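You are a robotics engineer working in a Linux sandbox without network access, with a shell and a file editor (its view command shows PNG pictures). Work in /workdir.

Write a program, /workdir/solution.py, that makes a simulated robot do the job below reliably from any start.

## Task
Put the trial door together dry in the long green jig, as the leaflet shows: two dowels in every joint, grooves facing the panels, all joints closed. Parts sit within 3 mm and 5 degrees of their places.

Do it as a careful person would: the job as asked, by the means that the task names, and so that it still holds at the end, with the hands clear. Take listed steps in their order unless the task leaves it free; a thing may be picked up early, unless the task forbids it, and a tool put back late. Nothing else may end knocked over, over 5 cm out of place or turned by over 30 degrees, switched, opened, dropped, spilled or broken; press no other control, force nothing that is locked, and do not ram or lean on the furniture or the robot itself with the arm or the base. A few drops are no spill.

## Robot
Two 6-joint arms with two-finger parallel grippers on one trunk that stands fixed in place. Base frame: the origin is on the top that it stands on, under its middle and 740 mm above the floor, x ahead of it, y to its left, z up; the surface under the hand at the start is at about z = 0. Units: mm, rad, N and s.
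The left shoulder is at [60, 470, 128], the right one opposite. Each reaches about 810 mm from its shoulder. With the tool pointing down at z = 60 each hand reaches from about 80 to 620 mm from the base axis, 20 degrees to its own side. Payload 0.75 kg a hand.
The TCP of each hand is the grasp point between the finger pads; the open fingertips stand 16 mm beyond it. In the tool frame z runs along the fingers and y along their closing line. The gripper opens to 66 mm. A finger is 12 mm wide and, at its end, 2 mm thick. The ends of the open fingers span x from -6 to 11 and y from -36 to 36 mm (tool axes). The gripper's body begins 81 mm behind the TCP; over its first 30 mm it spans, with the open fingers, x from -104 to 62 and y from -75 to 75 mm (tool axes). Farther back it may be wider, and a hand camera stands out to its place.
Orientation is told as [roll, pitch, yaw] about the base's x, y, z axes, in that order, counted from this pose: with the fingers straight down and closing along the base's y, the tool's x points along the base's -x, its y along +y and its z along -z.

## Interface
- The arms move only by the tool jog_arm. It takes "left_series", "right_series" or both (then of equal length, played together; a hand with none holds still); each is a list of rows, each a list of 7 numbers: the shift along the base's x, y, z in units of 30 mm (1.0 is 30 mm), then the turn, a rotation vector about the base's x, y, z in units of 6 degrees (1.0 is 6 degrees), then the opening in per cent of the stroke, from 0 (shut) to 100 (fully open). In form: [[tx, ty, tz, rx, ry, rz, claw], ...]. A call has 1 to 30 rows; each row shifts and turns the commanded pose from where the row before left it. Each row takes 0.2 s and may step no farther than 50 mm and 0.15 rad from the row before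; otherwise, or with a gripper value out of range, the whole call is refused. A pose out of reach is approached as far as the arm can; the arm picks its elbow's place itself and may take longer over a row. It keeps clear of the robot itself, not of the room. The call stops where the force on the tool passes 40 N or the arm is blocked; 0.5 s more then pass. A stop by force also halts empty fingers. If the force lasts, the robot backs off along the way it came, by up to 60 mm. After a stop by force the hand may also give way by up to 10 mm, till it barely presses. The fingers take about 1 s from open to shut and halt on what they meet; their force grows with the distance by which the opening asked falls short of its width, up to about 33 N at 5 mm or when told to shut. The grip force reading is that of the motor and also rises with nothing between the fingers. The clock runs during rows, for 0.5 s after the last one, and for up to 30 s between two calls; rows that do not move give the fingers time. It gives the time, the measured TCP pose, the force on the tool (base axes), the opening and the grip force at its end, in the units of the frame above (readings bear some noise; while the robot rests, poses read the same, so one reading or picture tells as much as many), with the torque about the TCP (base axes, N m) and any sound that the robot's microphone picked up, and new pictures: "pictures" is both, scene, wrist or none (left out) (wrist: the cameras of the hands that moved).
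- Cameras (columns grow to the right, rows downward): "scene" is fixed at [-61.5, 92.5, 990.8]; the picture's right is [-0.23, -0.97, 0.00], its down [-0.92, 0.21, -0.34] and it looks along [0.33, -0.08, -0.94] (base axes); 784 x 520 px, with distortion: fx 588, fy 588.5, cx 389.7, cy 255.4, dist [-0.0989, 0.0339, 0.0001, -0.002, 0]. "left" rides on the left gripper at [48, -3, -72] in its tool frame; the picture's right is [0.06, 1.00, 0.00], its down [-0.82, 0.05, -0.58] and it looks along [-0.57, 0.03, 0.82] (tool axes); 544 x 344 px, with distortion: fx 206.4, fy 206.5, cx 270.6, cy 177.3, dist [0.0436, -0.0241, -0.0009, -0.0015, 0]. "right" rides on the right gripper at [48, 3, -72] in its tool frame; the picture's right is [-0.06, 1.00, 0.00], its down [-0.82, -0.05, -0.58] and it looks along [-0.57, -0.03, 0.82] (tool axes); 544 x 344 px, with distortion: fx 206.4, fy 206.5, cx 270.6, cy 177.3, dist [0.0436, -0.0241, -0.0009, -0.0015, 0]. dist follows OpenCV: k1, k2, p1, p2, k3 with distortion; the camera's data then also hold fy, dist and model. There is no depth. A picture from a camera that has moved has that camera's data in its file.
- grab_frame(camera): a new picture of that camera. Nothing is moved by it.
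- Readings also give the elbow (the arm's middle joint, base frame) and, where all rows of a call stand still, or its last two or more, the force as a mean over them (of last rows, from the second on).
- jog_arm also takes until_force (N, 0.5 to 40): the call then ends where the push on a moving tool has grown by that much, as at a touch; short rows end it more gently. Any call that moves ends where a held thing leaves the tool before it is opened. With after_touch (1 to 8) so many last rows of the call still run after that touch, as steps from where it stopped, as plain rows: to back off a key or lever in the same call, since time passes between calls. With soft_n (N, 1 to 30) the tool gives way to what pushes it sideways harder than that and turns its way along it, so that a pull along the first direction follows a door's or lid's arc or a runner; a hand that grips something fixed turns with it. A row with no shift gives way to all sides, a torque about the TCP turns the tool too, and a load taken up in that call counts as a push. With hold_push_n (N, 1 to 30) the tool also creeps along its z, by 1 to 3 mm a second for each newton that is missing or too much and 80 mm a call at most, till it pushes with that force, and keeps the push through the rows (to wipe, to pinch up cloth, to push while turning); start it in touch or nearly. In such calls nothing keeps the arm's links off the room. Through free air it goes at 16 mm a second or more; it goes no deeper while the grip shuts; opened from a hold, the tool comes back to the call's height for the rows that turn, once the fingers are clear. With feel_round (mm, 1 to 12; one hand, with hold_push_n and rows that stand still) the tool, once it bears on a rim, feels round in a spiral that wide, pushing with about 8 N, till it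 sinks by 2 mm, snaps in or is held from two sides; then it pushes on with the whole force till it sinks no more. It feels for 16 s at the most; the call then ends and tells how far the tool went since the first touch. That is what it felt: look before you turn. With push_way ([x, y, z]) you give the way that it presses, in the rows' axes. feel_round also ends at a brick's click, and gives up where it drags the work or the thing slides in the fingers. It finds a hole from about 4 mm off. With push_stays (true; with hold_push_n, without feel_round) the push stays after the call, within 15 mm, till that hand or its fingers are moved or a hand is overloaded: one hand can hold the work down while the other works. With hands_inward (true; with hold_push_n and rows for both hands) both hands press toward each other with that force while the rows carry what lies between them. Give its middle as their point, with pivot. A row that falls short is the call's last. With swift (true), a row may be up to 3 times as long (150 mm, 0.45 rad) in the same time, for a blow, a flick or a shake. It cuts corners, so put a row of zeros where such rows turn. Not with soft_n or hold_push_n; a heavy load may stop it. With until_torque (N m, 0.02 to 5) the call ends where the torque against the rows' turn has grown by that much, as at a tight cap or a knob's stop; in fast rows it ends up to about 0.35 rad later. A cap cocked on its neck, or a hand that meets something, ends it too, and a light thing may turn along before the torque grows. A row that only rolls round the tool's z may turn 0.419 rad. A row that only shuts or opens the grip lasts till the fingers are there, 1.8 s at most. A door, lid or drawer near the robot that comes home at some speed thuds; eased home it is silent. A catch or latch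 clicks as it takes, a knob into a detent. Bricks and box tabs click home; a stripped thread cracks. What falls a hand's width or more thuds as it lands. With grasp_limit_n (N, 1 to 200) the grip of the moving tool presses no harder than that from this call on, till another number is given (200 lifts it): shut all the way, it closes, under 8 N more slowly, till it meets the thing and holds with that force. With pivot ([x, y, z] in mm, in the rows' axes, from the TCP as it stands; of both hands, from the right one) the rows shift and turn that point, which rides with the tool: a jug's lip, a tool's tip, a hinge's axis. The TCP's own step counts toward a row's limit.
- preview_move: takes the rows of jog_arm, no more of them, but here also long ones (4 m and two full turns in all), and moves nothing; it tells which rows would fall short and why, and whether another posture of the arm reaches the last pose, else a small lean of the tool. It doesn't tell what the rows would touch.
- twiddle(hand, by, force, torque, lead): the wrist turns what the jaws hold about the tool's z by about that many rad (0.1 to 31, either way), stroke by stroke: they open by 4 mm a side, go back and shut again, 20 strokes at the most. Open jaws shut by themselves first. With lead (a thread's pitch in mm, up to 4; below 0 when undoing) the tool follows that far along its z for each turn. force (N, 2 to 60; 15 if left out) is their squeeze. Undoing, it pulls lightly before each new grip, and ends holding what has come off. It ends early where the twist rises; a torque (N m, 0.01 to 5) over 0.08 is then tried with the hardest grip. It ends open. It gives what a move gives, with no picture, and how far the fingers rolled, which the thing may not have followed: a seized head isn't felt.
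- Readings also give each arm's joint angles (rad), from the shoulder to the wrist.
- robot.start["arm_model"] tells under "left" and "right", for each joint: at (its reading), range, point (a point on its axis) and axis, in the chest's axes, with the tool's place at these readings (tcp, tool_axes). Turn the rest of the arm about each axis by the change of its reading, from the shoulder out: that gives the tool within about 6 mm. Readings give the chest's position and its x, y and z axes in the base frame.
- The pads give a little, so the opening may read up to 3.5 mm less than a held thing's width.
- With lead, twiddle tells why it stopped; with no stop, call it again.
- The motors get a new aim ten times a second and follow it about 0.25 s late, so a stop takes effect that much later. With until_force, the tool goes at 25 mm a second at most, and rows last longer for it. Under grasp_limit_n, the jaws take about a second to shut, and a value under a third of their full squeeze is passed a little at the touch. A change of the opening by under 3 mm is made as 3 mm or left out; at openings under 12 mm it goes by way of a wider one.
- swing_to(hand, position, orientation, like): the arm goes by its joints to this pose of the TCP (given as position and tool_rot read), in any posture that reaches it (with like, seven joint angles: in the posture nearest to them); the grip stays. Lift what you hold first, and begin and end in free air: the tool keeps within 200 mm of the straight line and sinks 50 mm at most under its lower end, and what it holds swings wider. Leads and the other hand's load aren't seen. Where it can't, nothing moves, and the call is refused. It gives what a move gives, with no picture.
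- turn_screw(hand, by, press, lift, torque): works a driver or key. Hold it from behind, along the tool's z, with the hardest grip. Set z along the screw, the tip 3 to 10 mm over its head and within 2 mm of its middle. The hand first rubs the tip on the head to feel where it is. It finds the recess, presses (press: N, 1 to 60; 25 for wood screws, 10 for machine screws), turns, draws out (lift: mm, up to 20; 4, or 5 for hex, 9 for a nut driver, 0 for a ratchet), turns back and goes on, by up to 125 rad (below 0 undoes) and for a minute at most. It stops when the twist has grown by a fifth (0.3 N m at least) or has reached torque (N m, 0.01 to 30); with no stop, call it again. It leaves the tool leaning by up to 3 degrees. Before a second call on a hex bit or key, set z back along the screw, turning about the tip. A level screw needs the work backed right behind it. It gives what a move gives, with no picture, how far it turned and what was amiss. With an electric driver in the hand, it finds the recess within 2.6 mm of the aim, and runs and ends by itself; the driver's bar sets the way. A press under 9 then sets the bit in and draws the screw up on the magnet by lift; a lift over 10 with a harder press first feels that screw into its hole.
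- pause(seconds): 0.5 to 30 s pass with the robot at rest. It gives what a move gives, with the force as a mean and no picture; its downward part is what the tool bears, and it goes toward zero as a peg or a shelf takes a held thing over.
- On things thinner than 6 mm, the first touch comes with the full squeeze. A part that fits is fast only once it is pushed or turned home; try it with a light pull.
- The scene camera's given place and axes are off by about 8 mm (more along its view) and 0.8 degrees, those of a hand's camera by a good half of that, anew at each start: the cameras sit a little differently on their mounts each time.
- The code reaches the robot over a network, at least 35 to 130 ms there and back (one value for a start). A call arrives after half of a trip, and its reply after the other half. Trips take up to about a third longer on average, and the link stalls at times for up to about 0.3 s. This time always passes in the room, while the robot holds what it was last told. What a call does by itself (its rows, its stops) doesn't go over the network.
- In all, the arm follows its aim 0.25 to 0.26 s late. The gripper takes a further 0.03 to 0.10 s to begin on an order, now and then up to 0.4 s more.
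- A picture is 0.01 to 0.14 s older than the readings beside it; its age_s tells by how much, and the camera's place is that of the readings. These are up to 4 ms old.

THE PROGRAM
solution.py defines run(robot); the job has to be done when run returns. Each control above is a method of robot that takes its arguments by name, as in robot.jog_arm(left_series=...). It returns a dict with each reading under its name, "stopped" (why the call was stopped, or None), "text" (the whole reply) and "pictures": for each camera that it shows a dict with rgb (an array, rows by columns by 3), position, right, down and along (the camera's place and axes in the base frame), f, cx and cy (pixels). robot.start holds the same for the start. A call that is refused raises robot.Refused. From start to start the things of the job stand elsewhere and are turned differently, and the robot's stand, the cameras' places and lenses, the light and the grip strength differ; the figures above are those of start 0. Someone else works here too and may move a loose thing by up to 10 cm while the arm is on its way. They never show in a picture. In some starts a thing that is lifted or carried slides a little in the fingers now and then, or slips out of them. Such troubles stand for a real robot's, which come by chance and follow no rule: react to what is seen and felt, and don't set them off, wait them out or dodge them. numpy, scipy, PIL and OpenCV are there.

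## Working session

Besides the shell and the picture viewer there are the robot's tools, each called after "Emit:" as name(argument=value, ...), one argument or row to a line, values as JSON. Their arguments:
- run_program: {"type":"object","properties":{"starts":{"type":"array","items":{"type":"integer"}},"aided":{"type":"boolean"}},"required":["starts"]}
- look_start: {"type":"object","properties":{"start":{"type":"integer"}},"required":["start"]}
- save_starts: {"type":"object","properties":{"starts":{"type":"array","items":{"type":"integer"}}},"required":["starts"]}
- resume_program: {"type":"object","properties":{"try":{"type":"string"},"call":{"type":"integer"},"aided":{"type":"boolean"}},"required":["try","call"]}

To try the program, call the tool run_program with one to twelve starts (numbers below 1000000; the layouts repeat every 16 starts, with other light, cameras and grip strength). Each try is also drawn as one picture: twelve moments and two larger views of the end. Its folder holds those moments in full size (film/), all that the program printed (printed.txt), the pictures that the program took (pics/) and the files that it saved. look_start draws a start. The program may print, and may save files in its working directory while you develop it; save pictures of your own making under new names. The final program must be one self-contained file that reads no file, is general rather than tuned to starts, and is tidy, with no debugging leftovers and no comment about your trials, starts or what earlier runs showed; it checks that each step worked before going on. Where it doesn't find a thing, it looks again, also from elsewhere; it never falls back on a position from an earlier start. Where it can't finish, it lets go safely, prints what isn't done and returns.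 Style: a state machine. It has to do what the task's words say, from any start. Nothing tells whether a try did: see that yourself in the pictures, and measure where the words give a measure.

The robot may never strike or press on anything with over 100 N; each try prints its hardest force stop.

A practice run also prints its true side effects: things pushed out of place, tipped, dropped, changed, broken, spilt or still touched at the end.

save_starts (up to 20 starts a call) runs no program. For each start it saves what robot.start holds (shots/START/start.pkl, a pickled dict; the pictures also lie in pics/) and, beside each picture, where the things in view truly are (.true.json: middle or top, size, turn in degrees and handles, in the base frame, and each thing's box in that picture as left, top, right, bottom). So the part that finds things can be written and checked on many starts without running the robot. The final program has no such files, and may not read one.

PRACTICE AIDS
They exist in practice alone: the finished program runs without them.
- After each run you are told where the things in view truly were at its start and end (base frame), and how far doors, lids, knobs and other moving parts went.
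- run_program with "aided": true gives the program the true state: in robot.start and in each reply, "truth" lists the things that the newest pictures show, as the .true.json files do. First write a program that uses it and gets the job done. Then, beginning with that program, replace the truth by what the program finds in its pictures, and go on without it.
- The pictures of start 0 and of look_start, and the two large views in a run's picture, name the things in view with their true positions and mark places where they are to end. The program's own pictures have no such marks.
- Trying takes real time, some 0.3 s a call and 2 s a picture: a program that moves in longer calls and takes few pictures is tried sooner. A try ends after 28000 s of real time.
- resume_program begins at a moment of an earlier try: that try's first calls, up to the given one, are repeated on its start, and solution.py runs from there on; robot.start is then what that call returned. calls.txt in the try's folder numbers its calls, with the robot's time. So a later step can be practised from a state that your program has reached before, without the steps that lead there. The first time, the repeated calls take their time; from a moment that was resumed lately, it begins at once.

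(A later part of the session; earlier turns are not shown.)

```bash
cd /workdir && sed -n 258,280p src/f_job.py; echo ......; sed -n 520,860p src/f_job.py
```

```text
            self.look_at_load()
            log('  align', fd(self.miss(goal(), point)))
            if (np.abs(self.miss(goal(), point)) < limits * (1.2 + 0.15 * attempt)).all():
                return
        if norm(self.miss(goal(), point)[:2]) > 2.5:
            raise Trouble("the part cannot be brought into line")

    def close_on(self, place):
        """Grips the part, taking it to be at this place."""
        rig, world, hand = self.rig, self.world, self.hand
        rig.bring(hand, place @ self.piece.grip, FINGERTIP, (0.8, 0.8, 1))
        rig.jaws(hand, 0.0)
        log('  width', rig.width(hand), rig.reply[hand + '_gripper_force'])
        if not self.pinched():
            raise Trouble("the fingers did not close on the part")
        held, pinch = inv(world.tool(hand)) @ world.place(self.part), self.pinch()
        held = turn(np.cross(held[:3, 0], Y * np.sign(held[1, 0])), apply(held, pinch)) @ held
        held[1, 3] -= apply(held, pinch)[1]
        doubt = 0.9 if self.piece.shape is DOWEL else 0.4
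        world.put(self.part, hand, held, (0.3, doubt, doubt, 0.01, 0.01, 0.008), pinch)

    def grip_top(self):
        """Closes the fingers on the seated part's top, where it would be if the part stood plumb."""
......
        rig.follow({hand: rig.line(hand, goals)})
        log('  threaded', fd(self.miss(self.seat())), rig.force(hand))
        rig.relax(hand)
        self.look_at_load(3)
        log('  seen', fd(self.miss(self.seat())))
        if not -3 < self.height() < self.piece.entry - 1.5:
            raise Trouble("the part does not enter")
        return "release"

    def push(self):
        """Pushes the part on till it sits or its dowels bite, and sees that it has not just slid in the fingers."""
        rig, hand, shape = self.rig, self.hand, self.piece.shape
        if shape is DOWEL:
            rig.sweep(hand, rig.sink(hand, FINGERTIP, 0.5), FINGERTIP, (), 8)
            rig.relax(hand)
            return "release"
        hold = Hold(rig, hand, FINGERTIP, self.tool_for(self.ajar(-(shape is PANEL), 0, 0)))
        for _ in range(7 if shape is LOWER_RAIL else 3):
            before = self.height()
            rig.drive({hand: hold.stroke((0, 1.5), 6 if shape is PANEL else 8)})
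            log('  pushed', fd(self.miss(self.seat())), hold.off(), rig.force(hand))
            if self.height() > before - 1 and norm(hold.off()[:2]) < 1.5:
                break
        rig.relax(hand)
        self.look_at_load(3)
        log('  seen', fd(self.miss(self.seat())))
        if not -3 < self.height() < self.piece.entry - 1.3 or min(self.aside(), self.aside(150)) > ENGAGED:
            raise Trouble("the part does not enter")
        if shape in UPRIGHTS:
            goal = raised(self.seat(), self.height())
            self.nudge(lambda: goal, self.pinch(), (1, 1, 3, 0.05, 0.05, 0.05))
        return "release"

    def release(self):
        rig, hand, piece = self.rig, self.hand, self.piece
        self.lodge(self.height())
        rig.jaws(hand, piece.shape.size[0] + 14)
        way = Z + 0.6 * SIDE[hand] * Y * (piece.shape is not DOWEL)
        rig.go(hand, pose(way * (piece.shape.size[2] + 18 - self.pinch()[2])) @ self.world.tool(hand), step=10)
        return "press" if piece.shape is DOWEL else "check"

    def press(self):
        """Presses the part home: with the palms where the door would rock away, else with the fingertips."""
        if self.piece.shape is UPPER_RAIL:
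            touches = self.straddle()
        else:
            self.attend()
            touches = [self.cover() if self.piece.dowel_in(*UPRIGHTS) else self.touch()]
        peek(self)
        try:
            self.bear_on(touches)
        finally:
            self.lift_off(touches)
        self.lodge(0)
        return "check"

    def lodge(self, height):
        """Takes the part to stand in the door at about this height over its seat."""
        piece = self.piece
        spread = SEATED_PLAY[piece.shape] + np.array([0, 0, 2, 0.005, 0.003, 0]) * (piece.shape is not DOWEL)
        self.world.put(self.part, piece.support.body, raised(piece.seat, max(height, 0)), spread)
        piece.body = self.part

    def overhead(self, hand):
        """The steepest pose in which a hand has its fingertips just over the seated part."""
        top = apply(raised(self.seat(), self.height() + 4), self.piece.shape.size[2] * Z)
        poses = [pose(top, pointing(-90 * SIDE[hand], tilt)) @ pose(-FINGERTIP) for tilt in range(0, 60, 3)]
        return next((T for T in poses if inverse(hand, T)[2] > 50 * DEG), poses[-1])

    def astride(self, hand, away=0.0):
        """The pose in which a hand's palm lies on an end of the top rail, or is so far away from that end."""
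        side, axes = SIDE[hand], self.seat()[:3, :3]
        top = apply(self.world.place(self.part), (0, (RAIL_LONG / 2 + away) * side, RAIL_HIGH + away / 8))
        return pose(top, axes @ pointing(-90 * side, 3 + away / 3)) @ pose(-PALM)

    def covering(self):
        """For a dowel in an upright: a rib of the palm, and the hand's pose when it has pressed the dowel home with it."""
        piece, side = self.piece, SIDE[self.hand]
        if not piece.dowel_in(*UPRIGHTS):
            return ()
        upright = self.seat(piece.support)
        top = upright @ piece.seat @ pose(DOWEL_LONG * Z, pointing(-90 * side))
        within_reach = inverse(self.hand, raised(top @ pose(-PALM_RIBS[0]), piece.entry))[2] > 42 * DEG
        rib = PALM_RIBS[0 if within_reach and (top - upright)[1, 3] * side > 0 else 1]
        rib = rib + X * (0, 0, 1.5, -1.5)[self.visits["press"] % 4]
        return rib, top @ pose(-rib)

    def attend(self):
        """Brings the hand that reaches it most steeply over the seated part, and has the other watch."""
        rig, shape = self.rig, self.piece.shape
        goals = {hand: self.overhead(hand) for hand in ([self.hand] if shape is DOWEL else SIDE)}
        self.hand = hand = min(goals, key=lambda hand: np.arccos(-goals[hand][2, 2]) + 10 * DEG * (hand != self.hand))
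        if span(self.world.tool(hand), goals[hand]) > 45:
            poses = [raised(goals[hand], 20), raised(goals[hand], -25), *self.covering()[1:]]
            self.make_way(hand, poses)
            rig.arms[hand].opening = shape.size[0] + 20
            rig.travel(hand, poses[0])
            self.watch(OTHER[hand], apply(self.plumb(), shape.size[2] / 2 * Z), poses)
            self.look_at_door()

    def touch(self):
        """Sets the fingertips on the part; they stand apart on an upright, which would rock away."""
        rig, world, hand, piece = self.rig, self.world, self.hand, self.piece
        dowel, spot, axes = piece.shape is DOWEL, piece.shape.size[2] * Z, self.overhead(hand)[:3, :3]
        top = apply(raised(self.seat(), self.height()) if dowel else world.place(self.part), spot)
        opening, edge = (0.0, 3.5) if dowel else (7.0, 5.0)
        tip = FINGERTIP + X * min(-30 * axes[2, 0], edge)
        rig.jaws(hand, opening)
        way = rig.effects(hand, tip)[:3, 1]
        rig.bring(hand, pose(top + 4 * way / way[2], axes) @ pose(-tip), tip, (0.6, 0.8 if dowel else 1.5, 1.5))
        rig.follow({hand: rig.sink(hand, tip, (apply(world.tool(hand), tip) - top)[2])})
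        log('  touch', hand, round(tip[0], 1), rig.width(hand), apply(world.tool(hand), tip) - top)
        return Touch(rig, hand, tip, apply(self.seat(), spot)[2], self.miss(self.seat(), spot)[:2] * (not dowel))

    def cover(self):
        """Brings the palm over a dowel in an upright.  The fingers flank the upright, which keeps it plumb."""
        rig, hand, entry = self.rig, self.hand, self.piece.entry
        way_out = self.world.tool(hand)
        rig.jaws(hand, 56.0)
        rig.go(hand, raised(self.covering()[1], entry + 3), step=10)
        self.look([hand])
        rib, home = self.covering()
        log('  over', hand, rib[0], apply(self.world.tool(hand) - home, rib), rig.force(hand))
        rig.bring(hand, raised(home, entry), rib, (1, 0.8, 2))
        rig.jaws(hand, THICK + 1)
        log('  touch', hand, rib[0], rig.width(hand), apply(self.world.tool(hand) - home, rib))
        return Hold(rig, hand, rib, home, way_out)

    def straddle(self):
        """Lays both palms on the top rail.  The fingers flank the stiles, which keeps the open joints from buckling."""
        rig, world = self.rig, self.world
        for hand in SIDE:
            rig.arms[hand].opening = 66.0
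            rig.travel(hand, self.astride(hand, 85))
        self.look(SIDE, self.neighbours())
        rig.follow({hand: rig.line(hand, [raised(self.astride(hand, away), 7) for away in (30, 0)], 10) for hand in SIDE})
        for hand in SIDE:
            rig.jaws(hand, THICK + 1)
        peek(self)
        rig.follow({hand: rig.line(hand, [self.astride(hand)], 2) for hand in SIDE})
        log('  touch', 'both', *[(apply(world.tool(h) - self.astride(h), PALM), rig.force(h)) for h in SIDE])
        home = self.seat() @ inv(world.place(self.part))
        return [Hold(rig, hand, PALM, home @ self.astride(hand), self.astride(hand, 85)) for hand in SIDE]

    def bear_on(self, touches):
        """Presses harder and harder, swaying so that no dowel jams, till the part sinks no more near its seat."""
        shape, force, hardest = self.piece.shape, 10, min(25 + 3 * self.visits["press"], 31)
        sway = (0.8, 1.1) if shape is DOWEL else (0, 1.6)
        enough, rounds, creep = (25, 30, 0.2) if shape is UPPER_RAIL else (16, 20, 0.4)
        heights = np.array([touch.off()[2] for touch in touches])
        for _ in range(rounds):
            before, eased = heights, 3 * np.clip(heights.max() - heights - 2.5, 0, 2)
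            try:
                self.rig.drive({touch.hand: touch.stroke(sway, force - less) for touch, less in zip(touches, eased)})
            except Trouble:
                hardest = force - 3
            heights = np.array([touch.off()[2] for touch in touches])
            log('  press', force, np.round(sway, 2), *[(t.hand[0] + ' %s %s') % (t.off(), self.rig.force(t.hand).round()) for t in touches]); peek(self)
            if heights.min() < -3.5 or (heights - before).max() > 4:
                raise Trouble("the fingers have come off the part")
            low, sunk = heights.max() < 3.2, (before - heights).max()
            if low and sunk < creep and force >= min(enough, hardest):
                return
            if force < enough if low else sunk < 4:
                force += 4 if force < 18 else 3
            force = min(force, hardest)
            if shape is UPPER_RAIL:
                sway = (0, 1.6 if low or sunk > 0.7 else min(sway[1] + 0.4, 3.6))
        raise Trouble("the part does not go home")

    def lift_off(self, touches):
        """Eases the press and takes the fingertips off the part without dragging or pulling it."""
        rig, height = self.rig, np.mean([touch.off()[2] for touch in touches])
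        if -3.5 < height < self.height() + 4:
            rig.drive({touch.hand: touch.stroke((), 5) for touch in touches})
            self.lodge(height - 1)
        for touch in touches:
            rig.relax(touch.hand)
            log('  left at', touch.off(), rig.width(touch.hand))
            if touch.way_out is not None:
                rig.jaws(touch.hand, 66.0)
            elif rig.width(touch.hand) > rig.arms[touch.hand].opening + 1:
                rig.jaws(touch.hand, self.piece.shape.size[0] + 4)
        rig.follow({touch.hand: rig.sink(touch.hand, touch.tip, -8) for touch in touches})
        for touch in touches:
            clear = raised(self.world.tool(touch.hand), 12 + max(self.height() - height, 0))
            rig.go(touch.hand, clear if touch.way_out is None else touch.way_out, step=8)

    def revisit(self):
        """Brings both hands back to a piece that is already in the door."""
        if self.piece.shape is not UPPER_RAIL:
            self.attend()
        return "check"

    def check(self):
        """Measures how the part sits, and ticks the piece off if it is home and plumb."""
        piece, shape = self.piece, self.piece.shape
        in_rail = piece.dowel_in(LOWER_RAIL)
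        if shape is UPPER_RAIL:
            for hand in (self.hand, OTHER[self.hand]):
                self.watch(hand, apply(self.seat(), 140 * SIDE[hand] * Y), [])
        if not in_rail:
            self.look_at_door()
        off = self.miss(self.seat(), shape.size[2] * Z)
        log('  RESULT', piece.name, fd(off), round(self.part.share, 2), round(self.lean(), 1))
        if (self.part.share < 0.4 and shape is not DOWEL) or off[2] < -3.5:
            raise Trouble("the part is not seen in its place")
        if abs(self.lean()) > 8:
            self.trouble = "the door has tipped in the jig"
            return "straighten"
        if off[2] + abs(off[3]) * shape.size[1] / 2 > (3 if shape is PANEL else 1.8):
            self.trouble = "the part is not home"
            if shape in (LOWER_RAIL, PANEL) or (in_rail and abs(off[2] - 10.3) < 1.3):
                raise Trouble(self.trouble)
            return "press"
        if shape in (*UPRIGHTS, UPPER_RAIL) and max(abs(off[:2])) > 1.5 + 0.5 * self.visits["press"]:
            self.trouble = "the part leans"
            return "press"
        self.done.append(self.todo.pop(0))
        self.visits, self.misses = Counter(), []
        rail = self.done[0]
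        rail.seat[1, 3] = rail.body.place.value[1, 3]
        for seated in self.done:
            self.world.put(seated.body, seated.support.body, seated.seat.copy(), SEATED_PLAY[seated.shape])
        return "choose"

    def straighten(self):
        """Rights a door that has tipped in the jig, by shutting the fingers where its top belongs."""
        self.grip_top()
        return "release"

    def inspect(self):
        """Looks at the whole door once more: a panel may have left its grooves while other parts were fitted."""
        panels = sorted((piece for piece in self.done if piece.shape is PANEL), key=lambda piece: -piece.seat[1, 3])
        for hand, panel in zip(SIDE, panels):
            self.watch(hand, apply(self.seat(panel), PANEL_HIGH * 2 / 3 * Z), [])
        self.look(SIDE, [piece.body for piece in self.done if piece.shape is not DOWEL])
        self.todo, self.trouble = [panel for panel in panels if panel.body.share < 0.6], "it is not seen in its place"
        return "retire"

    # -- states that mend

    def lift(self):
        """Lifts the part just off the door, to be aimed anew.  A dowel that takes the rail along had entered."""
        rig, hand, support = self.rig, self.hand, self.piece.support.body
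        rig.relax(hand)
        start, share = self.world.tool(hand), support.share
        rig.go(hand, raised(start, self.piece.entry + 6 - self.height()), step=3)
        self.look_at_load(3)
        if self.piece.dowel_in(LOWER_RAIL) and support.share < 0.6 * share:
            rig.go(hand, start, step=2)
            return "push"
        return "back_off" if self.visits["lift"] % 8 == 0 else "poise"

    def back_off(self):
        """Takes the part off the door the way it came, unless a groove would drag a panel along."""
        if self.piece.sideways and self.aside() < ENGAGED:
            return "zip"
        tool, goal = self.world.tool(self.hand), self.tool_for(self.hover(APPROACH))
        self.rig.go(self.hand, raised(tool, goal[2, 3] - tool[2, 3]), goal, step=4)
        return "carry"

    def regrip(self):
        """Takes hold again of a part that sits amiss."""
        self.grip_top()
        return "lift"

    def let_go(self):
        """Opens the hand and draws it back."""
        rig, world, hand, piece = self.rig, self.world, self.hand, self.piece
        if piece.body and self.holding():
            return "release"
        rig.jaws(hand, piece.shape.size[0] + 20)
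        rig.go(hand, raised(world.tool(hand), 90 if piece.body and piece.shape is UPPER_RAIL else 45), step=10)
        return "revisit" if piece.body else "search"

    def search(self):
        """Looks for the part anew, from more and more places; a dowel is found by its rack."""
        rig, world, shape, pictures, found = self.rig, self.world, self.piece.shape, [], []
        hole = (inv(world.place(self.rack)) @ self.source)[:3, 3]
        if self.part in world.bodies:
            world.bodies.remove(self.part)
        self.part = self.piece.body = None
        for outlooks in ((0, 1), (2, 6)):
            for hand in SIDE:
                for T in [self.outlooks(hand)[k] for k in outlooks] + [HOME[hand]]:
                    if Space(rig, hand, opening=66.0).room(T) > 20:
                        rig.arms[hand].opening = 66.0
                        rig.travel(hand, T)
                        pictures.append(rig.picture(hand))
            pictures.append(rig.picture("scene"))
            if shape is not DOWEL:
                found = find_standing(world, pictures, [shape])
            elif track(world, pictures, self.rack, (0.5, 0.2, 0.1, 1e-4, 1e-4, 0.002)) > 0.5:
                found = [world.add(DOWEL, pose(hole), RACKED_PLAY, self.rack)]
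            rig.take(rig.reply)
            if found:
                if shape is STILE and world.place(found[0])[:3, 1] @ self.source[:3, 1] < 0:
                    world.turn_about(found[0])
                return "choose"
        raise Trouble("the part cannot be found")

    # -- states that end

    def give_up(self):
        """Takes a part that is still in the hand back to where it came from."""
        rig, hand = self.rig, self.hand
        if self.holding() and not self.piece.body:
            goal = self.tool_for(self.source)
            rig.go(hand, raised(self.world.tool(hand), 20), step=5)
            self.make_way(hand, [goal, raised(goal, 60)])
            rig.travel(hand, raised(goal, 50))
            rig.bring(hand, raised(goal, 36), self.in_tool(), (0.6, 0.6, 2))
            rig.go(hand, raised(goal, 1), step=3)
        return "withdraw"

    def withdraw(self):
        if self.holding():
            self.world.put(self.part, None, self.world.place(self.part), UNSURE)
            self.rig.jaws(self.hand, self.part.shape.size[0] + 16)
            self.rig.go(self.hand, raised(self.world.tool(self.hand), 45), step=10)
        return "retire"

    def retire(self):
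        for hand in SIDE:
            self.rig.travel(hand, HOME[hand])
        return "report"

    def report(self):
        if self.done and not self.todo:
            print("The door is together.")
        else:
            print("Not done:", ", ".join(piece.name for piece in self.todo) or "the whole door", f"({self.trouble})")


def run(robot):
    Job(robot).run()
```

```bash
cd /workdir && cat src/e_motion.py
```

```text
# ------------------------------------------------------------------------------------ motion

class Trouble(Exception):
    """A step did not go as it should."""


# What stands fixed round the station, as poses and half sizes: the camera's post, the walls on the left
# and behind the bench, and the two leaflets as far forward as they may lean.
FIXTURES = [(pose((0, 0, 400)), (25, 25, 400)), (pose((300, 700, 400)), (900, 90, 900)),
            (pose((760, 0, 400)), (90, 1200, 900))]
FIXTURES += [(pose((465, y, 0), rot(Y * 31 * DEG)) @ pose((50, 0, 150)), (50, 290, 150)) for y in (40, -780)]
ROW_UNITS = np.repeat([30, 6 * DEG], 3)
LEVERS = np.array([450, 450, 350, 220, 220, 180])  # about how far the hand goes as each joint turns


def joint_line(start, end, step):
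    return list(np.linspace(start, end, int(norm((end - start) * LEVERS) / step) + 2)[1:])


class Space:
    """The room that an arm and its load have among the things and beside the other arm."""

    def __init__(self, rig, hand, floor=36.0, ignore=(), other_poses=(), opening=None):
        world, other = rig.world, OTHER[hand]
        self.hand, self.floor, self.opening = hand, floor, opening or max(rig.width(hand), rig.arms[hand].opening)
        boxes = FIXTURES + [(world.place(b) @ pose(b.shape.limits.mean(0)), b.shape.size / 2)
                            for b in world.bodies if b.bearer != hand and b not in ignore]
        self.frames, self.halves = inv([T for T, _ in boxes]), np.array([half for _, half in boxes])
        self.other = np.vstack([arm_balls(other, inverse(other, T), rig.width(other))
                                for T in other_poses or [world.tool(other)]])
        self.load = np.zeros((0, 4))
        for body in world.bodies:
            if body.bearer == hand:
                radius, (low, high) = body.shape.size[0] / 2, body.shape.limits
                grid = [np.linspace(a + radius, b - radius, 1 + int((b - a) / 18)) for a, b in zip(low, high)]
                centres = apply(body.place.value, np.stack(np.meshgrid(*grid), -1).reshape(-1, 3))
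                self.load = np.c_[centres, np.full(len(centres), radius)]

    def gaps(self, T, spare=0.0):
        """The arm's gap to each obstacle at a pose of the tool; the last is far below zero if it is out of reach."""
        q = inverse(self.hand, T)
        balls = np.vstack([arm_balls(self.hand, q, self.opening), np.c_[apply(T, self.load[:, :3]), self.load[:, 3]]])
        centres, radii = balls[:, :3], balls[:, 3]
        local = centres @ self.frames[:, :3, :3].transpose(0, 2, 1) + self.frames[:, None, :3, 3]
        things = box_distance(local, self.halves[:, None])
        arm = (cdist(centres, self.other[:, :3]) - self.other[:, 3]).min(1) - 10
        gaps = (np.vstack([things, arm, centres[:, 2] - self.floor]) - radii).min(1)
        return np.append(gaps, 1000 if comfortable(self.hand, q, spare) else -1000)

    def room(self, T, spare=0.0):
        return self.gaps(T, spare).min()

    def route(self, start, goal, margin=18.0):
        """Waypoints of a short way that keeps a margin, which may shrink toward what is near the way's ends."""
        random, ends = np.random.default_rng(0), [(T, self.gaps(T)) for T in (start, goal)]

        def free(q):
            T, wanted = forward(self.hand, q)[0], margin
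            for end, gaps in ends:
                way = span(T, end)
                wanted = np.minimum(wanted, np.r_[gaps[:-1] - 2 + 0.08 * way, gaps[-1] if way < 50 else margin])
            return np.allclose(inverse(self.hand, T), q) and (self.gaps(T) >= wanted).all()

        def grow(tree, aim):
            branch = min(tree, key=lambda path: norm((path[-1] - aim) * LEVERS))
            steps = list(takewhile(free, joint_line(branch[-1], aim, 12)))
            tree += [branch + steps[:count] for count in (len(steps) // 2, len(steps)) if count]
            return branch + steps

        roots = np.array([inverse(self.hand, T) for T in (start, goal)])
        trees, aim, paths = [[[root]] for root in roots], roots[1], [None, None]
        for attempt in range(1500):
            first = attempt % 2
            paths[first] = grow(trees[first], aim)
            paths[1 - first] = grow(trees[1 - first], paths[first][-1])
            if np.allclose(paths[0][-1], paths[1][-1]):
                break
            share = np.clip(random.uniform(-0.5, 1.5), 0, 1)
            aim = (1 - share, share) @ roots + random.normal(0, random.choice((25, 60, 150)), 6) / LEVERS
        else:
            raise Trouble("there is no free way")
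        way = paths[0] + paths[1][-2::-1]
        for _ in range(80 * bool(attempt)):
            a, b = sorted(random.choice(len(way), 2, replace=False))
            shortcut = joint_line(way[a], way[b], 12)
            if len(shortcut) < b - a and all(map(free, random.permutation(shortcut))):
                way[a + 1:b + 1] = shortcut
        return [forward(self.hand, q)[0] for q in way[:0:-2][::-1]]


class Arm:
    """The commanded state of an arm, and the dead band that friction gives each of its joints."""

    # The middle and the half width of the bands, and what each mm of lever of the hand's weight adds to them.
    MIDDLE = DEG * np.array([(0, 0.21, -0.04, 0.03, -0.07, 0), (0, -0.00344, -0.00084, -0.0054, -0.0031, 0)])
    HALF = DEG * np.array([(0.125, 0.16, 0.22, 0.155, 0.225, 0.12), (0, 0.0021, 0.00085, 0.0004, 0.0005, 0)])
    SCATTER = np.repeat([0.38, 0.13 * DEG], 3)  # of the pose that a call ends at
    GIVE = DEG / np.array([3000, 4000, 7000, 1800, 2800, 1000])  # of each joint, for a torque of 1 N mm

    def __init__(self, hand, reply):
        self.hand, self.aim, self.opening = hand, read_pose(reply, hand), 66.0

    def lead(self, q, ways):
        """By how much the command has to lead joints that move these ways, or that are to stay put."""
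        lever = -effects(self.hand, q, -100 * Z)[2]
        return self.MIDDLE[0] + self.MIDDLE[1] * lever + np.sign(ways) * (self.HALF[0] + self.HALF[1] * abs(lever))

    def commands(self, q, postures, strain=0.0):
        """Commanded poses that take the joints through postures and ease them to rest; a strain makes them push."""
        aims, ways = [self.aim], np.zeros(6)
        for count, posture in enumerate(postures, 1):
            change = posture - q
            moves = np.abs(change) > np.where(change * ways > 0, 0.0, 0.02 * DEG)
            q, ways = q + change * moves, np.where(moves, change, ways)
            command = q + self.lead(q, ways) + strain * min(count / 3, 1)
            aims += straight(aims[-1], forward(self.hand, command)[0], 31)
        almost = shifted(aims[-1], 0.07 * difference(aims[-2], aims[-1]))
        return [*aims[1:-1], almost, aims[-1], aims[-1], aims[-1]]

    def rows(self, aims):
        rows = []
        for aim in aims:
            step = np.round(difference(aim, self.aim) / ROW_UNITS, 3)
            rows.append([*map(float, step), float(np.clip(self.opening / 0.66, 0, 100))])
            self.aim = shifted(self.aim, step * ROW_UNITS)
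        return rows


class Rig:
    """The robot, moved in true poses: its errors, as far as the world knows them, are allowed for."""

    def __init__(self, robot):
        self.robot, self.reply = robot, robot.start
        self.arms = {h: Arm(h, self.reply) for h in SIDE}
        told = {name: Picture(name, data, self.reply).told for name, data in self.reply["pictures"].items()}
        self.world = World(told["scene"], {h: inv(read_pose(self.reply, h)) @ told[h] for h in SIDE},
                           {h: read_posture(self.reply, h) for h in SIDE})

    def take(self, reply):
        self.reply = reply
        for hand in SIDE:
            self.world.moved(hand, read_posture(reply, hand))

    def width(self, hand):
        return self.reply[hand + "_grip_width"]

    def force(self, hand):
        return np.array(self.reply.get(hand + "_mean force", self.reply[hand + "_ft_force"]))

    def picture(self, camera):
        data = self.robot.grab_frame(camera=camera)["pictures"][camera]
        return self.world.mask(Picture(camera, data, self.reply))

    def play(self, aims):
        """Sends commanded poses, one for each row.  Tells whether the call was cut short."""
        count = max(map(len, aims.values()))
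        for first in range(0, count, 30):
            series = {h + "_series": self.arms[h].rows((a + a[-1:] * count)[first:min(first + 30, count)])
                      for h, a in aims.items()}
            self.take(self.robot.jog_arm(**series))
            if self.reply["stopped"] or "out of reach" in self.reply["text"]:
                for hand in SIDE:
                    self.arms[hand].aim = read_pose(self.reply, hand)
                return True
        return False

    def swing(self, hand, command):
        """Gives the joints a command outright, which leaves the commanded pose exactly known."""
        aim = forward(hand, command)[0]
        angles = Rotation.from_matrix(aim[:3, :3] @ TOOL_DOWN).as_euler("xyz")
        self.take(self.robot.swing_to(hand=hand, position=aim[:3, 3].tolist(), orientation=angles.tolist(),
                                      like=np.insert(command, 2, 0).tolist()))
        self.arms[hand].aim = aim

    def relax(self, hand):
        """Lets an arm stay where it is without pushing."""
        q = self.world.q[hand]
        try:
            self.swing(hand, q + self.arms[hand].lead(q, 0))
        except self.robot.Refused:
            log('  RELAX REFUSED')
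            self.play({hand: self.arms[hand].commands(q, [q])})

    def drive(self, aims):
        if self.play(aims):
            for hand in SIDE:
                self.relax(hand)
            raise Trouble("a move was cut short")

    def follow(self, paths):
        """Takes one arm or both through lists of joint readings."""
        self.drive({hand: self.arms[hand].commands(self.world.q[hand], path) for hand, path in paths.items()})

    def line(self, hand, waypoints, step=24.0):
        """Joint readings along straight lines through true poses."""
        poses = [self.world.tool(hand)]
        for goal in waypoints:
            poses += straight(poses[-1], goal, step)
        return np.array([inverse(hand, T) - self.world.joint_error(hand) for T in poses[1:]])

    def go(self, hand, *waypoints, step=24.0):
        self.follow({hand: self.line(hand, waypoints, step)})

    def travel(self, hand, goal):
        """Goes to a pose by a way that is clear of everything known."""
        self.go(hand, *Space(self, hand).route(self.world.tool(hand), goal))

    def effects(self, hand, point):
        return effects(hand, self.world.q[hand] + self.world.joint_error(hand), point)

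    def nudge(self, hand, goal, point, limits):
        """A fine move by only those joints that are worth their scatter, judged at a point of the tool."""
        wanted = np.r_[difference(goal @ pose(point), self.world.tool(hand) @ pose(point)) / limits, np.zeros(6)]
        gains = np.r_[self.effects(hand, point) / np.reshape(limits, (6, 1)), np.eye(6) / (6 * DEG)]
        scatter = np.minimum(norm(inv(self.effects(hand, 0 * Z)) * Arm.SCATTER, axis=1), 0.2 * DEG)
        choices = []
        for used in list(product((0, 1), repeat=6))[1:]:
            change = np.linalg.lstsq(gains * used, wanted, rcond=1e-9)[0] * used
            left = np.abs(gains @ change - wanted)
            choices.append((norm(np.maximum(left, 8 * left - 4))**2 + norm(gains * used * scatter)**2, change))
        q, change = self.world.q[hand], min(choices, key=lambda choice: choice[0])[1]
        self.follow({hand: joint_line(q, q + change, 8)})

    def bring(self, hand, goal, point, leeway):
        """Moves an empty hand straight to a pose, till a point of it is within so much of its place."""
        self.go(hand, goal, step=7)
        for _ in range(5):
            if (np.abs(apply(goal, point) - apply(self.world.tool(hand), point)) < leeway).all():
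                return
            self.nudge(hand, goal, point, (*leeway, 0.025, 0.025, 0.025))

    def sink(self, hand, point, depth):
        """Joint readings that lower a point of the tool by the shoulder alone, so that it cannot stray."""
        q = self.world.q[hand]
        return joint_line(q, q - np.eye(6)[1] * depth / self.effects(hand, point)[2, 1], 3)

    def steer(self, hand, point, shift):
        """Joint readings that shift a point of the tool a little by the shoulder and the wrist, which rub least."""
        joints = np.eye(6)[:, [1, 3, 4, 5]]
        return self.world.q[hand] + joints @ np.linalg.solve(self.effects(hand, point)[[0, 1, 2, 5]] @ joints, [*shift, 0])

    def stroke(self, hand, path, point, sway=(), force=0.0, pace=1.0, slack=False):
        """Commands to follow a path in touch and bear down; a slack stroke does not insist on the path's start.

        Meanwhile a point of the tool sways along x and y, and about z and y, by as many of these as are given.
        """
        gains, sway = self.effects(hand, point), np.pad(sway, (0, 4 - len(sway)))
        moves = np.vstack([np.pad(inv(gains[[0, 1, 5], 3:]).T, ((0, 0), (3, 0))), inv(gains)[:, 4]])
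        path = [*path] + [path[-1]] * (26 - len(path) if sway.any() else 3 * bool(force))
        k = np.arange(1, len(path) + 1)[:, None]
        figure = np.sin(pace * k * (1.1, 0.75, 0.55, 1.1)) * np.minimum(np.minimum(k, k[::-1] - 1) / 6, 1) * sway
        start = path[0] if slack else self.world.q[hand]
        return self.arms[hand].commands(start, path + figure @ moves, -gains[2] * Arm.GIVE * force)

    def sweep(self, hand, *stroke, **how):
        self.drive({hand: self.stroke(hand, *stroke, **how)})

    def jaws(self, hand, opening):
        self.arms[hand].opening = opening
        self.drive({hand: [self.arms[hand].aim] * 3})


class Touch:
    """A hand's fingertips on a point of a seated part, which belongs at a level and leans by so much."""

    def __init__(self, rig, hand, tip, level, lean):
        self.rig, self.hand, self.tip, self.lean, self.way_out = rig, hand, tip, lean, None
        self.drift = np.array([level / 250, 0])  # by which a hand strays as it presses
        self.aim = np.append(apply(rig.world.tool(hand), tip)[:2] - lean, level)

    def off(self):
        return apply(self.rig.world.tool(self.hand), self.tip) - self.aim

    def stroke(self, sway, force):
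        """Commands for a round of pressing, which also steers the door toward plumb."""
        off = self.off()[:2]
        self.drift = np.clip(self.drift + 0.2 * (off - self.lean), -2, 2) * any(sway)
        self.lean = self.lean - np.clip(0.6 * self.lean, -1.5, 1.5)
        shift = np.append(-np.clip(0.6 * off, -1.5, 1.5) - self.drift, -0.5)
        return self.rig.stroke(self.hand, [self.rig.steer(self.hand, self.tip, shift)], self.tip, sway, force)


class Hold(Touch):
    """A hand that bears on a part with its grip or its palm, and keeps over the pose that it has when the part is home."""

    def __init__(self, rig, hand, tip, home, way_out=None):
        self.rig, self.hand, self.tip, self.home, self.way_out = rig, hand, tip, home, way_out
        self.drift, self.aim = np.zeros(2), apply(home, tip)

    def stroke(self, sway, force):
        off = self.off()
        self.drift = np.clip(self.drift + 0.3 * np.clip(off[:2], -1.5, 1.5), -2, 2)
        goal = pose([*-self.drift, off[2] - 0.5]) @ self.home
        return self.rig.stroke(self.hand, self.rig.line(self.hand, [goal]), self.tip, sway, force + 5, slack=True)
```

```bash
cd /workdir && cat src/a_core.py src/b_shapes.py
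```

```text
"""Dry assembly of the trial door: two rails, three uprights, two panels and twelve dowels.

The shapes of the parts are known; their places are found in pictures.  One Kalman filter holds
the poses of all things together with the errors of the arms' joints and of the cameras' mounts,
and every picture refines it by the edges that it shows.  A state machine works down the leaflet.
Units are mm and rad.  Poses are 4 x 4 matrices in the base frame.
"""
from collections import Counter
from itertools import product, takewhile

import cv2
import numpy as np
from numpy.linalg import inv, norm
from scipy.spatial.distance import cdist
from scipy.spatial.transform import Rotation

# ---------------------------------------------------------------------------------- geometry

X, Y, Z = np.eye(3)
DEG = np.pi / 180


def rot(vector):
    return cv2.Rodrigues(np.asarray(vector, float))[0]


def rotvec(matrix):
    return Rotation.from_matrix(matrix[:3, :3]).as_rotvec()


def pose(position=(0, 0, 0), rotation=np.eye(3)):
    T = np.eye(4)
    T[:3, :3], T[:3, 3] = rotation, position
    return T


def turn(vector, about=(0, 0, 0)):
    return pose(about - rot(vector) @ about, rot(vector))


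def apply(T, points):
    return points @ T[:3, :3].T + T[:3, 3]


def adjoint(T):
    """Takes a small shift and turn from T's own axes into those that T is given in."""
    A = np.kron(np.eye(2), T[:3, :3])
    A[:3, 3:] = np.cross(T[:3, 3], T[:3, :3].T).T
    return A


def difference(goal, now):
    """The shift and the turn, in base axes, that lead from one pose to another."""
    return np.r_[goal[:3, 3] - now[:3, 3], rotvec(goal[:3, :3] @ now[:3, :3].T)]


def span(a, b):
    """How far apart two poses are, a turn being counted by the way that the wrist goes."""
    cosine = ((a[:3, :3] * b[:3, :3]).sum() - 1) / 2
    return max(norm(a[:3, 3] - b[:3, 3]), 220 * np.arccos(np.clip(cosine, -1, 1)))


def shifted(T, d):
    """The pose that has this difference from another."""
    return pose(T[:3, 3] + d[:3], rot(d[3:]) @ T[:3, :3])


def straight(start, goal, step):
    """Poses along the straight way to a goal, at most a step apart."""
    count = int(span(goal, start) / step) + 1
    return [shifted(start, difference(goal, start) * (k + 1) / count) for k in range(count)]


def unit(v):
    return v / (norm(v, axis=-1, keepdims=True) + 1e-12)


def box_distance(points, half):
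    """How far points lie outside a box round the origin; below zero inside it."""
    outside = np.abs(points) - half
    return norm(np.maximum(outside, 0), axis=-1) + np.minimum(outside.max(-1), 0)


def raised(T, height):
    return pose(height * Z) @ T


HALF_TURN = turn(Z * np.pi)

# -------------------------------------------------------------------------------- kinematics

SIDE = {"left": 1, "right": -1}
OTHER = {"left": "right", "right": "left"}
TOOL_DOWN = np.diag([-1.0, 1.0, -1.0])
UPPER_ARM, FOREARM, HAND = np.array([60.0, 0, 300]), 300.0, 199.7


def shoulder(hand):
    return np.array([60.0, 470 * SIDE[hand], 128])


def forward(hand, q):
    """The tool's pose, and for each of the six joints the twist of its axis (as columns)."""
    roll = -SIDE[hand] * Z
    links = (0 * Z, UPPER_ARM, FOREARM * Z, 0 * Z, 0 * Z, HAND * Z)
    point, R, points, axes = shoulder(hand), np.eye(3), [], []
    for axis, angle, link in zip((roll, Y, Y, roll, Y, roll), q, links):
        points.append(point)
        axes.append(R @ axis)
        R = R @ rot(axis * angle)
        point = point + R @ link
    return pose(point, R), np.c_[np.cross(points, axes), axes].T


def effects(hand, q, point):
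    """The shift of a point that rides with the tool, and the turn, that each joint gives (as columns)."""
    tool, axes = forward(hand, q)
    return adjoint(pose(-apply(tool, point))) @ axes


def inverse(hand, T):
    """Joint angles for a tool pose, elbow up; the arm is stretched toward what it cannot reach."""
    sign, upper = -SIDE[hand], norm(UPPER_ARM)
    wrist = T[:3, 3] - HAND * T[:3, 2] - shoulder(hand)
    bend = np.arccos(np.clip((wrist @ wrist - upper**2 - FOREARM**2) / (2 * upper * FOREARM), -1, 1))
    waist = np.arctan2(wrist[1], wrist[0])
    lean = np.arctan2(norm(wrist[:2]), wrist[2])
    lean -= np.arctan2(FOREARM * np.sin(bend), upper + FOREARM * np.cos(bend))
    crank = np.arctan2(UPPER_ARM[0], UPPER_ARM[2])
    R = (rot(Z * waist) @ rot(Y * (lean + bend))).T @ T[:3, :3]
    return np.array([sign * waist, lean - crank, bend + crank, sign * np.arctan2(R[1, 2], R[0, 2]),
                     np.arccos(np.clip(R[2, 2], -1, 1)), sign * np.arctan2(R[2, 1], -R[2, 0])])


def elbow(hand, q):
    return shoulder(hand) + rot(-SIDE[hand] * Z * q[0]) @ rot(Y * q[1]) @ UPPER_ARM


def comfortable(hand, q, spare=0.0):
    """Whether a posture has so many degrees of travel to spare, and its elbow keeps off the wall on the left."""
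    low, high = np.array([(26, -120, 15, -165), (150, 120, 121, 165)])
    within = (q[2:] / DEG > low + spare) & (q[2:] / DEG < high - spare)
    return within.all() and elbow(hand, q)[1] < 502


def read_pose(reply, hand):
    tilt = Rotation.from_euler("xyz", reply[hand + "_tool_rot"]).as_matrix()
    return pose(reply[hand + "_position"], tilt @ TOOL_DOWN)


def read_posture(reply, hand):
    """The joint readings, refined by the finer reading of the tool's pose."""
    q = np.delete(reply[hand + "_joint angles"], 2)
    weight = np.repeat([1 / 150, 2.0], 3)
    J, off = effects(hand, q, 0 * Z) * weight[:, None], difference(read_pose(reply, hand), forward(hand, q)[0])
    return q + np.linalg.solve(J.T @ J + np.eye(6), J.T @ (weight * off))


def pointing(heading, tilt=0.0):
    """The tool's axes when its camera looks toward a heading and the fingers are tilted that way too."""
    return rot(Z * heading * DEG) @ rot(-Y * tilt * DEG) @ TOOL_DOWN


# ------------------------------------------------------------------------------------ shapes
# A shape's origin is the middle of its underside: x is through the door, y along it and z up.

THICK, WIDE, GROOVE_DEEP = 12.0, 42.0, 5.0
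RAIL_LONG, RAIL_HIGH, UPRIGHT_LONG = 346.0, 42.0, 180.0
PANEL_THICK, PANEL_WIDE, PANEL_HIGH = 5.0, 118.0, 189.0
DOWEL_THICK, DOWEL_LONG = 6.0, 35.0
JOINTS, HOLES = (152.0, 0.0, -152.0), (10.0, -10.0)
RAIL_BORE, UPRIGHT_BORE = 15.0, 21.0
JIG_PLATE, JIG_FLOOR, JIG_TOP = 9.0, 12.0, 36.0
HOLDER_FLOOR, HOLDER_TOP = 5.0, 36.0
RACK_TOP, RACK_FLOOR, RACK_PITCH = 20.0, 8.0, 28.0

BENCH, WOOD, GREEN, WHITE, GREY, SAGE, HOLE, BEECH, VAGUE, BACKDROP = range(10)
COLOURS = np.array([(165, 125, 95), (195, 142, 80), (110, 150, 115), (240, 232, 222), (160, 152, 145),
                    (145, 170, 130), (40, 30, 20), (230, 190, 140), (0, 0, 0), (165, 125, 95)], float)


def box(paint, x, y, z):
    """Each extent is a pair of limits, or one number for a half width about zero."""
    return np.array([np.sort(e) if np.ndim(e) else (-e, e) for e in (x, y, z)], float).T, paint


def hole(y, z):
    return y, z - 0.05, z + 0.05, DOWEL_THICK / 2, HOLE


class Shape:
    """Boxes and upright cylinders (y, bottom, top, radius, paint), with points along their edges."""

    def __init__(self, paint, boxes=(), pegs=()):
        self.paint, self.boxes, self.pegs = paint, list(boxes), list(pegs)
        limits = [b for b, _ in boxes] + [box(0, r, (y - r, y + r), (a, b))[0] for y, a, b, r, _ in pegs]
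        self.limits = np.array([np.min(limits, (0, 1)), np.max(limits, (0, 1))])
        self.size = self.limits[1] - self.limits[0]
        self.footprint = np.ptp([b for b, p in boxes if p == paint] or limits, (0, 1))[:2]
        self.corners = np.stack(np.meshgrid(*self.limits.T), -1).reshape(-1, 3)
        points, ways = [], []
        for (low, high), _ in boxes:
            for axis in range(3):
                count = int((high - low)[axis] / 1.5)
                for u, v in ((0, 0), (0, 1), (1, 0), (1, 1)):
                    share = np.c_[(np.arange(count) + 0.5) / max(count, 1), np.full((count, 2), (u, v))]
                    points.append(low + np.roll(share, axis, 1) * (high - low))
                    ways.append(np.tile(np.eye(3)[axis], (count, 1)))
        ring = np.array([rot(Z * a) @ X for a in np.arange(24) * 15 * DEG])
        for y, _, top, radius, colour in pegs:
            if colour == HOLE:
                points.append(ring * radius + (0, y, top))
                ways.append(np.cross(Z, ring))
        self.points = np.vstack(points + [np.zeros((0, 3))])
        self.ways = np.vstack(ways + [np.zeros((0, 3))])

    def distance(self, points):
        return box_distance(points - self.limits.mean(0), self.size / 2)

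    def edges(self, eye):
        """Points on the edges and their directions; a dowel's outline depends on the eye's place."""
        points, ways = [self.points], [self.ways]
        for y, bottom, top, radius, colour in self.pegs:
            if colour == HOLE:
                continue
            toward = (eye - y * Y) * (1, 1, 0)
            half = np.arccos(min(radius / norm(toward), 1))
            heights = np.arange(bottom + 1, top - 0.5, 0.7)[:, None]
            for angle in (half, -half):
                points.append(y * Y + rot(Z * angle) @ unit(toward) * radius * 1.001 + heights * Z)
                ways.append(np.tile(Z, (len(heights), 1)))
            ring = np.array([rot(Z * a) @ unit(toward) for a in np.linspace(-1.2, 1.2, 9)])
            for level, sign in ((top, -1), (top, 1), (bottom, 1)):
                points.append(sign * ring * radius + (0, y, level))
                ways.append(np.cross(Z, ring))
        return np.vstack(points), np.vstack(ways)

    def cast(self, eye, rays):
        """For each ray: how far along it the shape is hit, the paint there and the face's axis."""
        slope = 1 / np.where(np.abs(rays) < 1e-9, 1e-9, rays)
        depth, paint, face = np.full(len(rays), np.inf), np.zeros(len(rays), int), np.zeros(len(rays), int)

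        def slabs(limits, rows):
            a, b = (limits[0] - eye) * slope[rows], (limits[1] - eye) * slope[rows]
            return np.minimum(a, b), np.maximum(a, b)

        def enter(near, far, colour):
            first = near.max(1)
            hit = (first < far.min(1)) & (first > 0) & (first < depth[rows])
            depth[rows[hit]], paint[rows[hit]], face[rows[hit]] = first[hit], colour, near.argmax(1)[hit]

        near, far = slabs(self.limits, slice(None))
        rows = np.flatnonzero(np.maximum(near.max(1), 0) < far.min(1))
        if len(rows):
            for limits, colour in self.boxes:
                enter(*slabs(limits, rows), colour)
            for y, bottom, top, radius, colour in self.pegs:
                near, far = slabs(np.array([bottom * Z, top * Z]), rows)
                flat, off = rays[rows, :2], eye[:2] - (0, y)
                a, b = (flat**2).sum(1) + 1e-12, flat @ off
                root = np.sqrt(np.maximum(b * b - a * (off @ off - radius**2), 0))
                near[:, :2], far[:, :2] = ((-b - root) / a)[:, None], ((-b + root) / a)[:, None]
                enter(near, far, colour)
        return depth, paint, face


def rail_shape(groove_up):
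    half, floor = RAIL_LONG / 2, RAIL_HIGH - GROOVE_DEEP
    cheeks = [box(WHITE, (3 * s, 6 * s), half, (0, RAIL_HIGH)) for s in (1, -1)]
    if not groove_up:
        return Shape(WHITE, cheeks + [box(WHITE, 3, half, (GROOVE_DEEP, RAIL_HIGH))])
    return Shape(WHITE, cheeks + [box(GREY, 3, half, (0, floor))],
                 [hole(y + dy, floor) for y in JOINTS for dy in HOLES])


def upright_shape(grooves):
    """A muntin has two grooves; a stile has one, on its +y side."""
    half = WIDE / 2
    core = (-half + GROOVE_DEEP * (grooves == 2), half - GROOVE_DEEP)
    cheeks = [box(WHITE, (3 * s, 6 * s), half, (0, UPRIGHT_LONG)) for s in (1, -1)]
    return Shape(WHITE, cheeks + [box(WHITE, 3, core, (0, UPRIGHT_LONG))],
                 [hole(y, UPRIGHT_LONG) for y in HOLES])


JIG = Shape(GREEN, [box(GREEN, 20.2, 200.2, (JIG_PLATE, JIG_TOP)), box(WOOD, 39.5, 200.2, (0, JIG_PLATE))]
            + [box(VAGUE, x, y, (JIG_TOP, JIG_TOP + 0.1))
               for x, y in ((8.3, 175), (20, (174, 177.5)), (20, (-174, -177.5)))])
RACK = Shape(WOOD, [box(WOOD, 12, 175.5, (0, RACK_TOP))])
FULL_RACK = Shape(WOOD, RACK.boxes, [(RACK_PITCH * (i - 5.5), RACK_TOP, RACK_FLOOR + DOWEL_LONG - 0.7, DOWEL_THICK / 2,
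                                      BEECH) for i in range(12)])
LOWER_RAIL, UPPER_RAIL = rail_shape(True), rail_shape(False)
STILE, MUNTIN = UPRIGHTS = upright_shape(1), upright_shape(2)
ANY_UPRIGHT = Shape(WHITE, [box(WHITE, THICK / 2, WIDE / 2, (0, UPRIGHT_LONG))], STILE.pegs)
PANEL = Shape(SAGE, [box(SAGE, PANEL_THICK / 2, PANEL_WIDE / 2, (0, PANEL_HIGH))])
DOWEL = Shape(BEECH, pegs=[(0, 0.7, DOWEL_LONG - 0.7, DOWEL_THICK / 2, BEECH)])

# The outline of the finger on the +y side as its camera sees it, from the pad's plane, in tool axes.
FINGER = np.array([(15.5, 14.6, -20), (8.2, 0.7, 16), (8.2, 0, 16), (-2, 0, 16), (-13.2, 3.1, -20)])
FINGERTIP, PALM = np.array([(3.0, 0, 16), (10, 0, -75)])
PALM_RIBS = np.array([(12.6, 0, -73), (-12.6, 0, -73)])  # the palm is open between them


def finger_outline(sign, opening):
    return (FINGER + Y * opening / 2) * (1, sign, 1)


# Rows of balls (centre and radius) that cover a finger and the rest of the hand, in tool axes.
FINGER_BALLS = np.vstack([np.linspace(*row) for row in (
    ((1, 1.5, 13.5, 3), (-12, 13, -45, 11), 10), ((5, 1.5, 13.5, 3), (14, 13, -45, 11), 10),
    ((1, 9, -25, 8), (1, 14, -70, 13), 4), ((-12, 14, -65, 13), (14, 14, -65, 13), 2))])
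HAND_BALLS = np.vstack([np.linspace(*row) for row in (
    ((-10, -65, -92, 13), (-10, 65, -92, 13), 9), ((10, -65, -92, 13), (10, 65, -92, 13), 9),
    ((53, 0, -81, 15), (25, 0, -100, 12), 3), ((-30, 0, -125, 34), (-80, 0, -128, 34), 3),
    ((0, 0, -125, 38), (0, 0, -HAND, 38), 4))])


def arm_balls(hand, q, opening):
    """Balls in the base frame that cover an arm."""
    tool, middle = forward(hand, q)[0], elbow(hand, q)
    finger = FINGER_BALLS + (0, opening / 2, 0, 0)
    balls = np.vstack([finger, finger * (1, -1, 1, 1), HAND_BALLS])
    balls[:, :3] = apply(tool, balls[:, :3])
    return np.vstack([balls, np.linspace(balls[-1], (*middle, 42), 9),
                      np.linspace((*middle, 50), (*shoulder(hand), 60), 6)])
```

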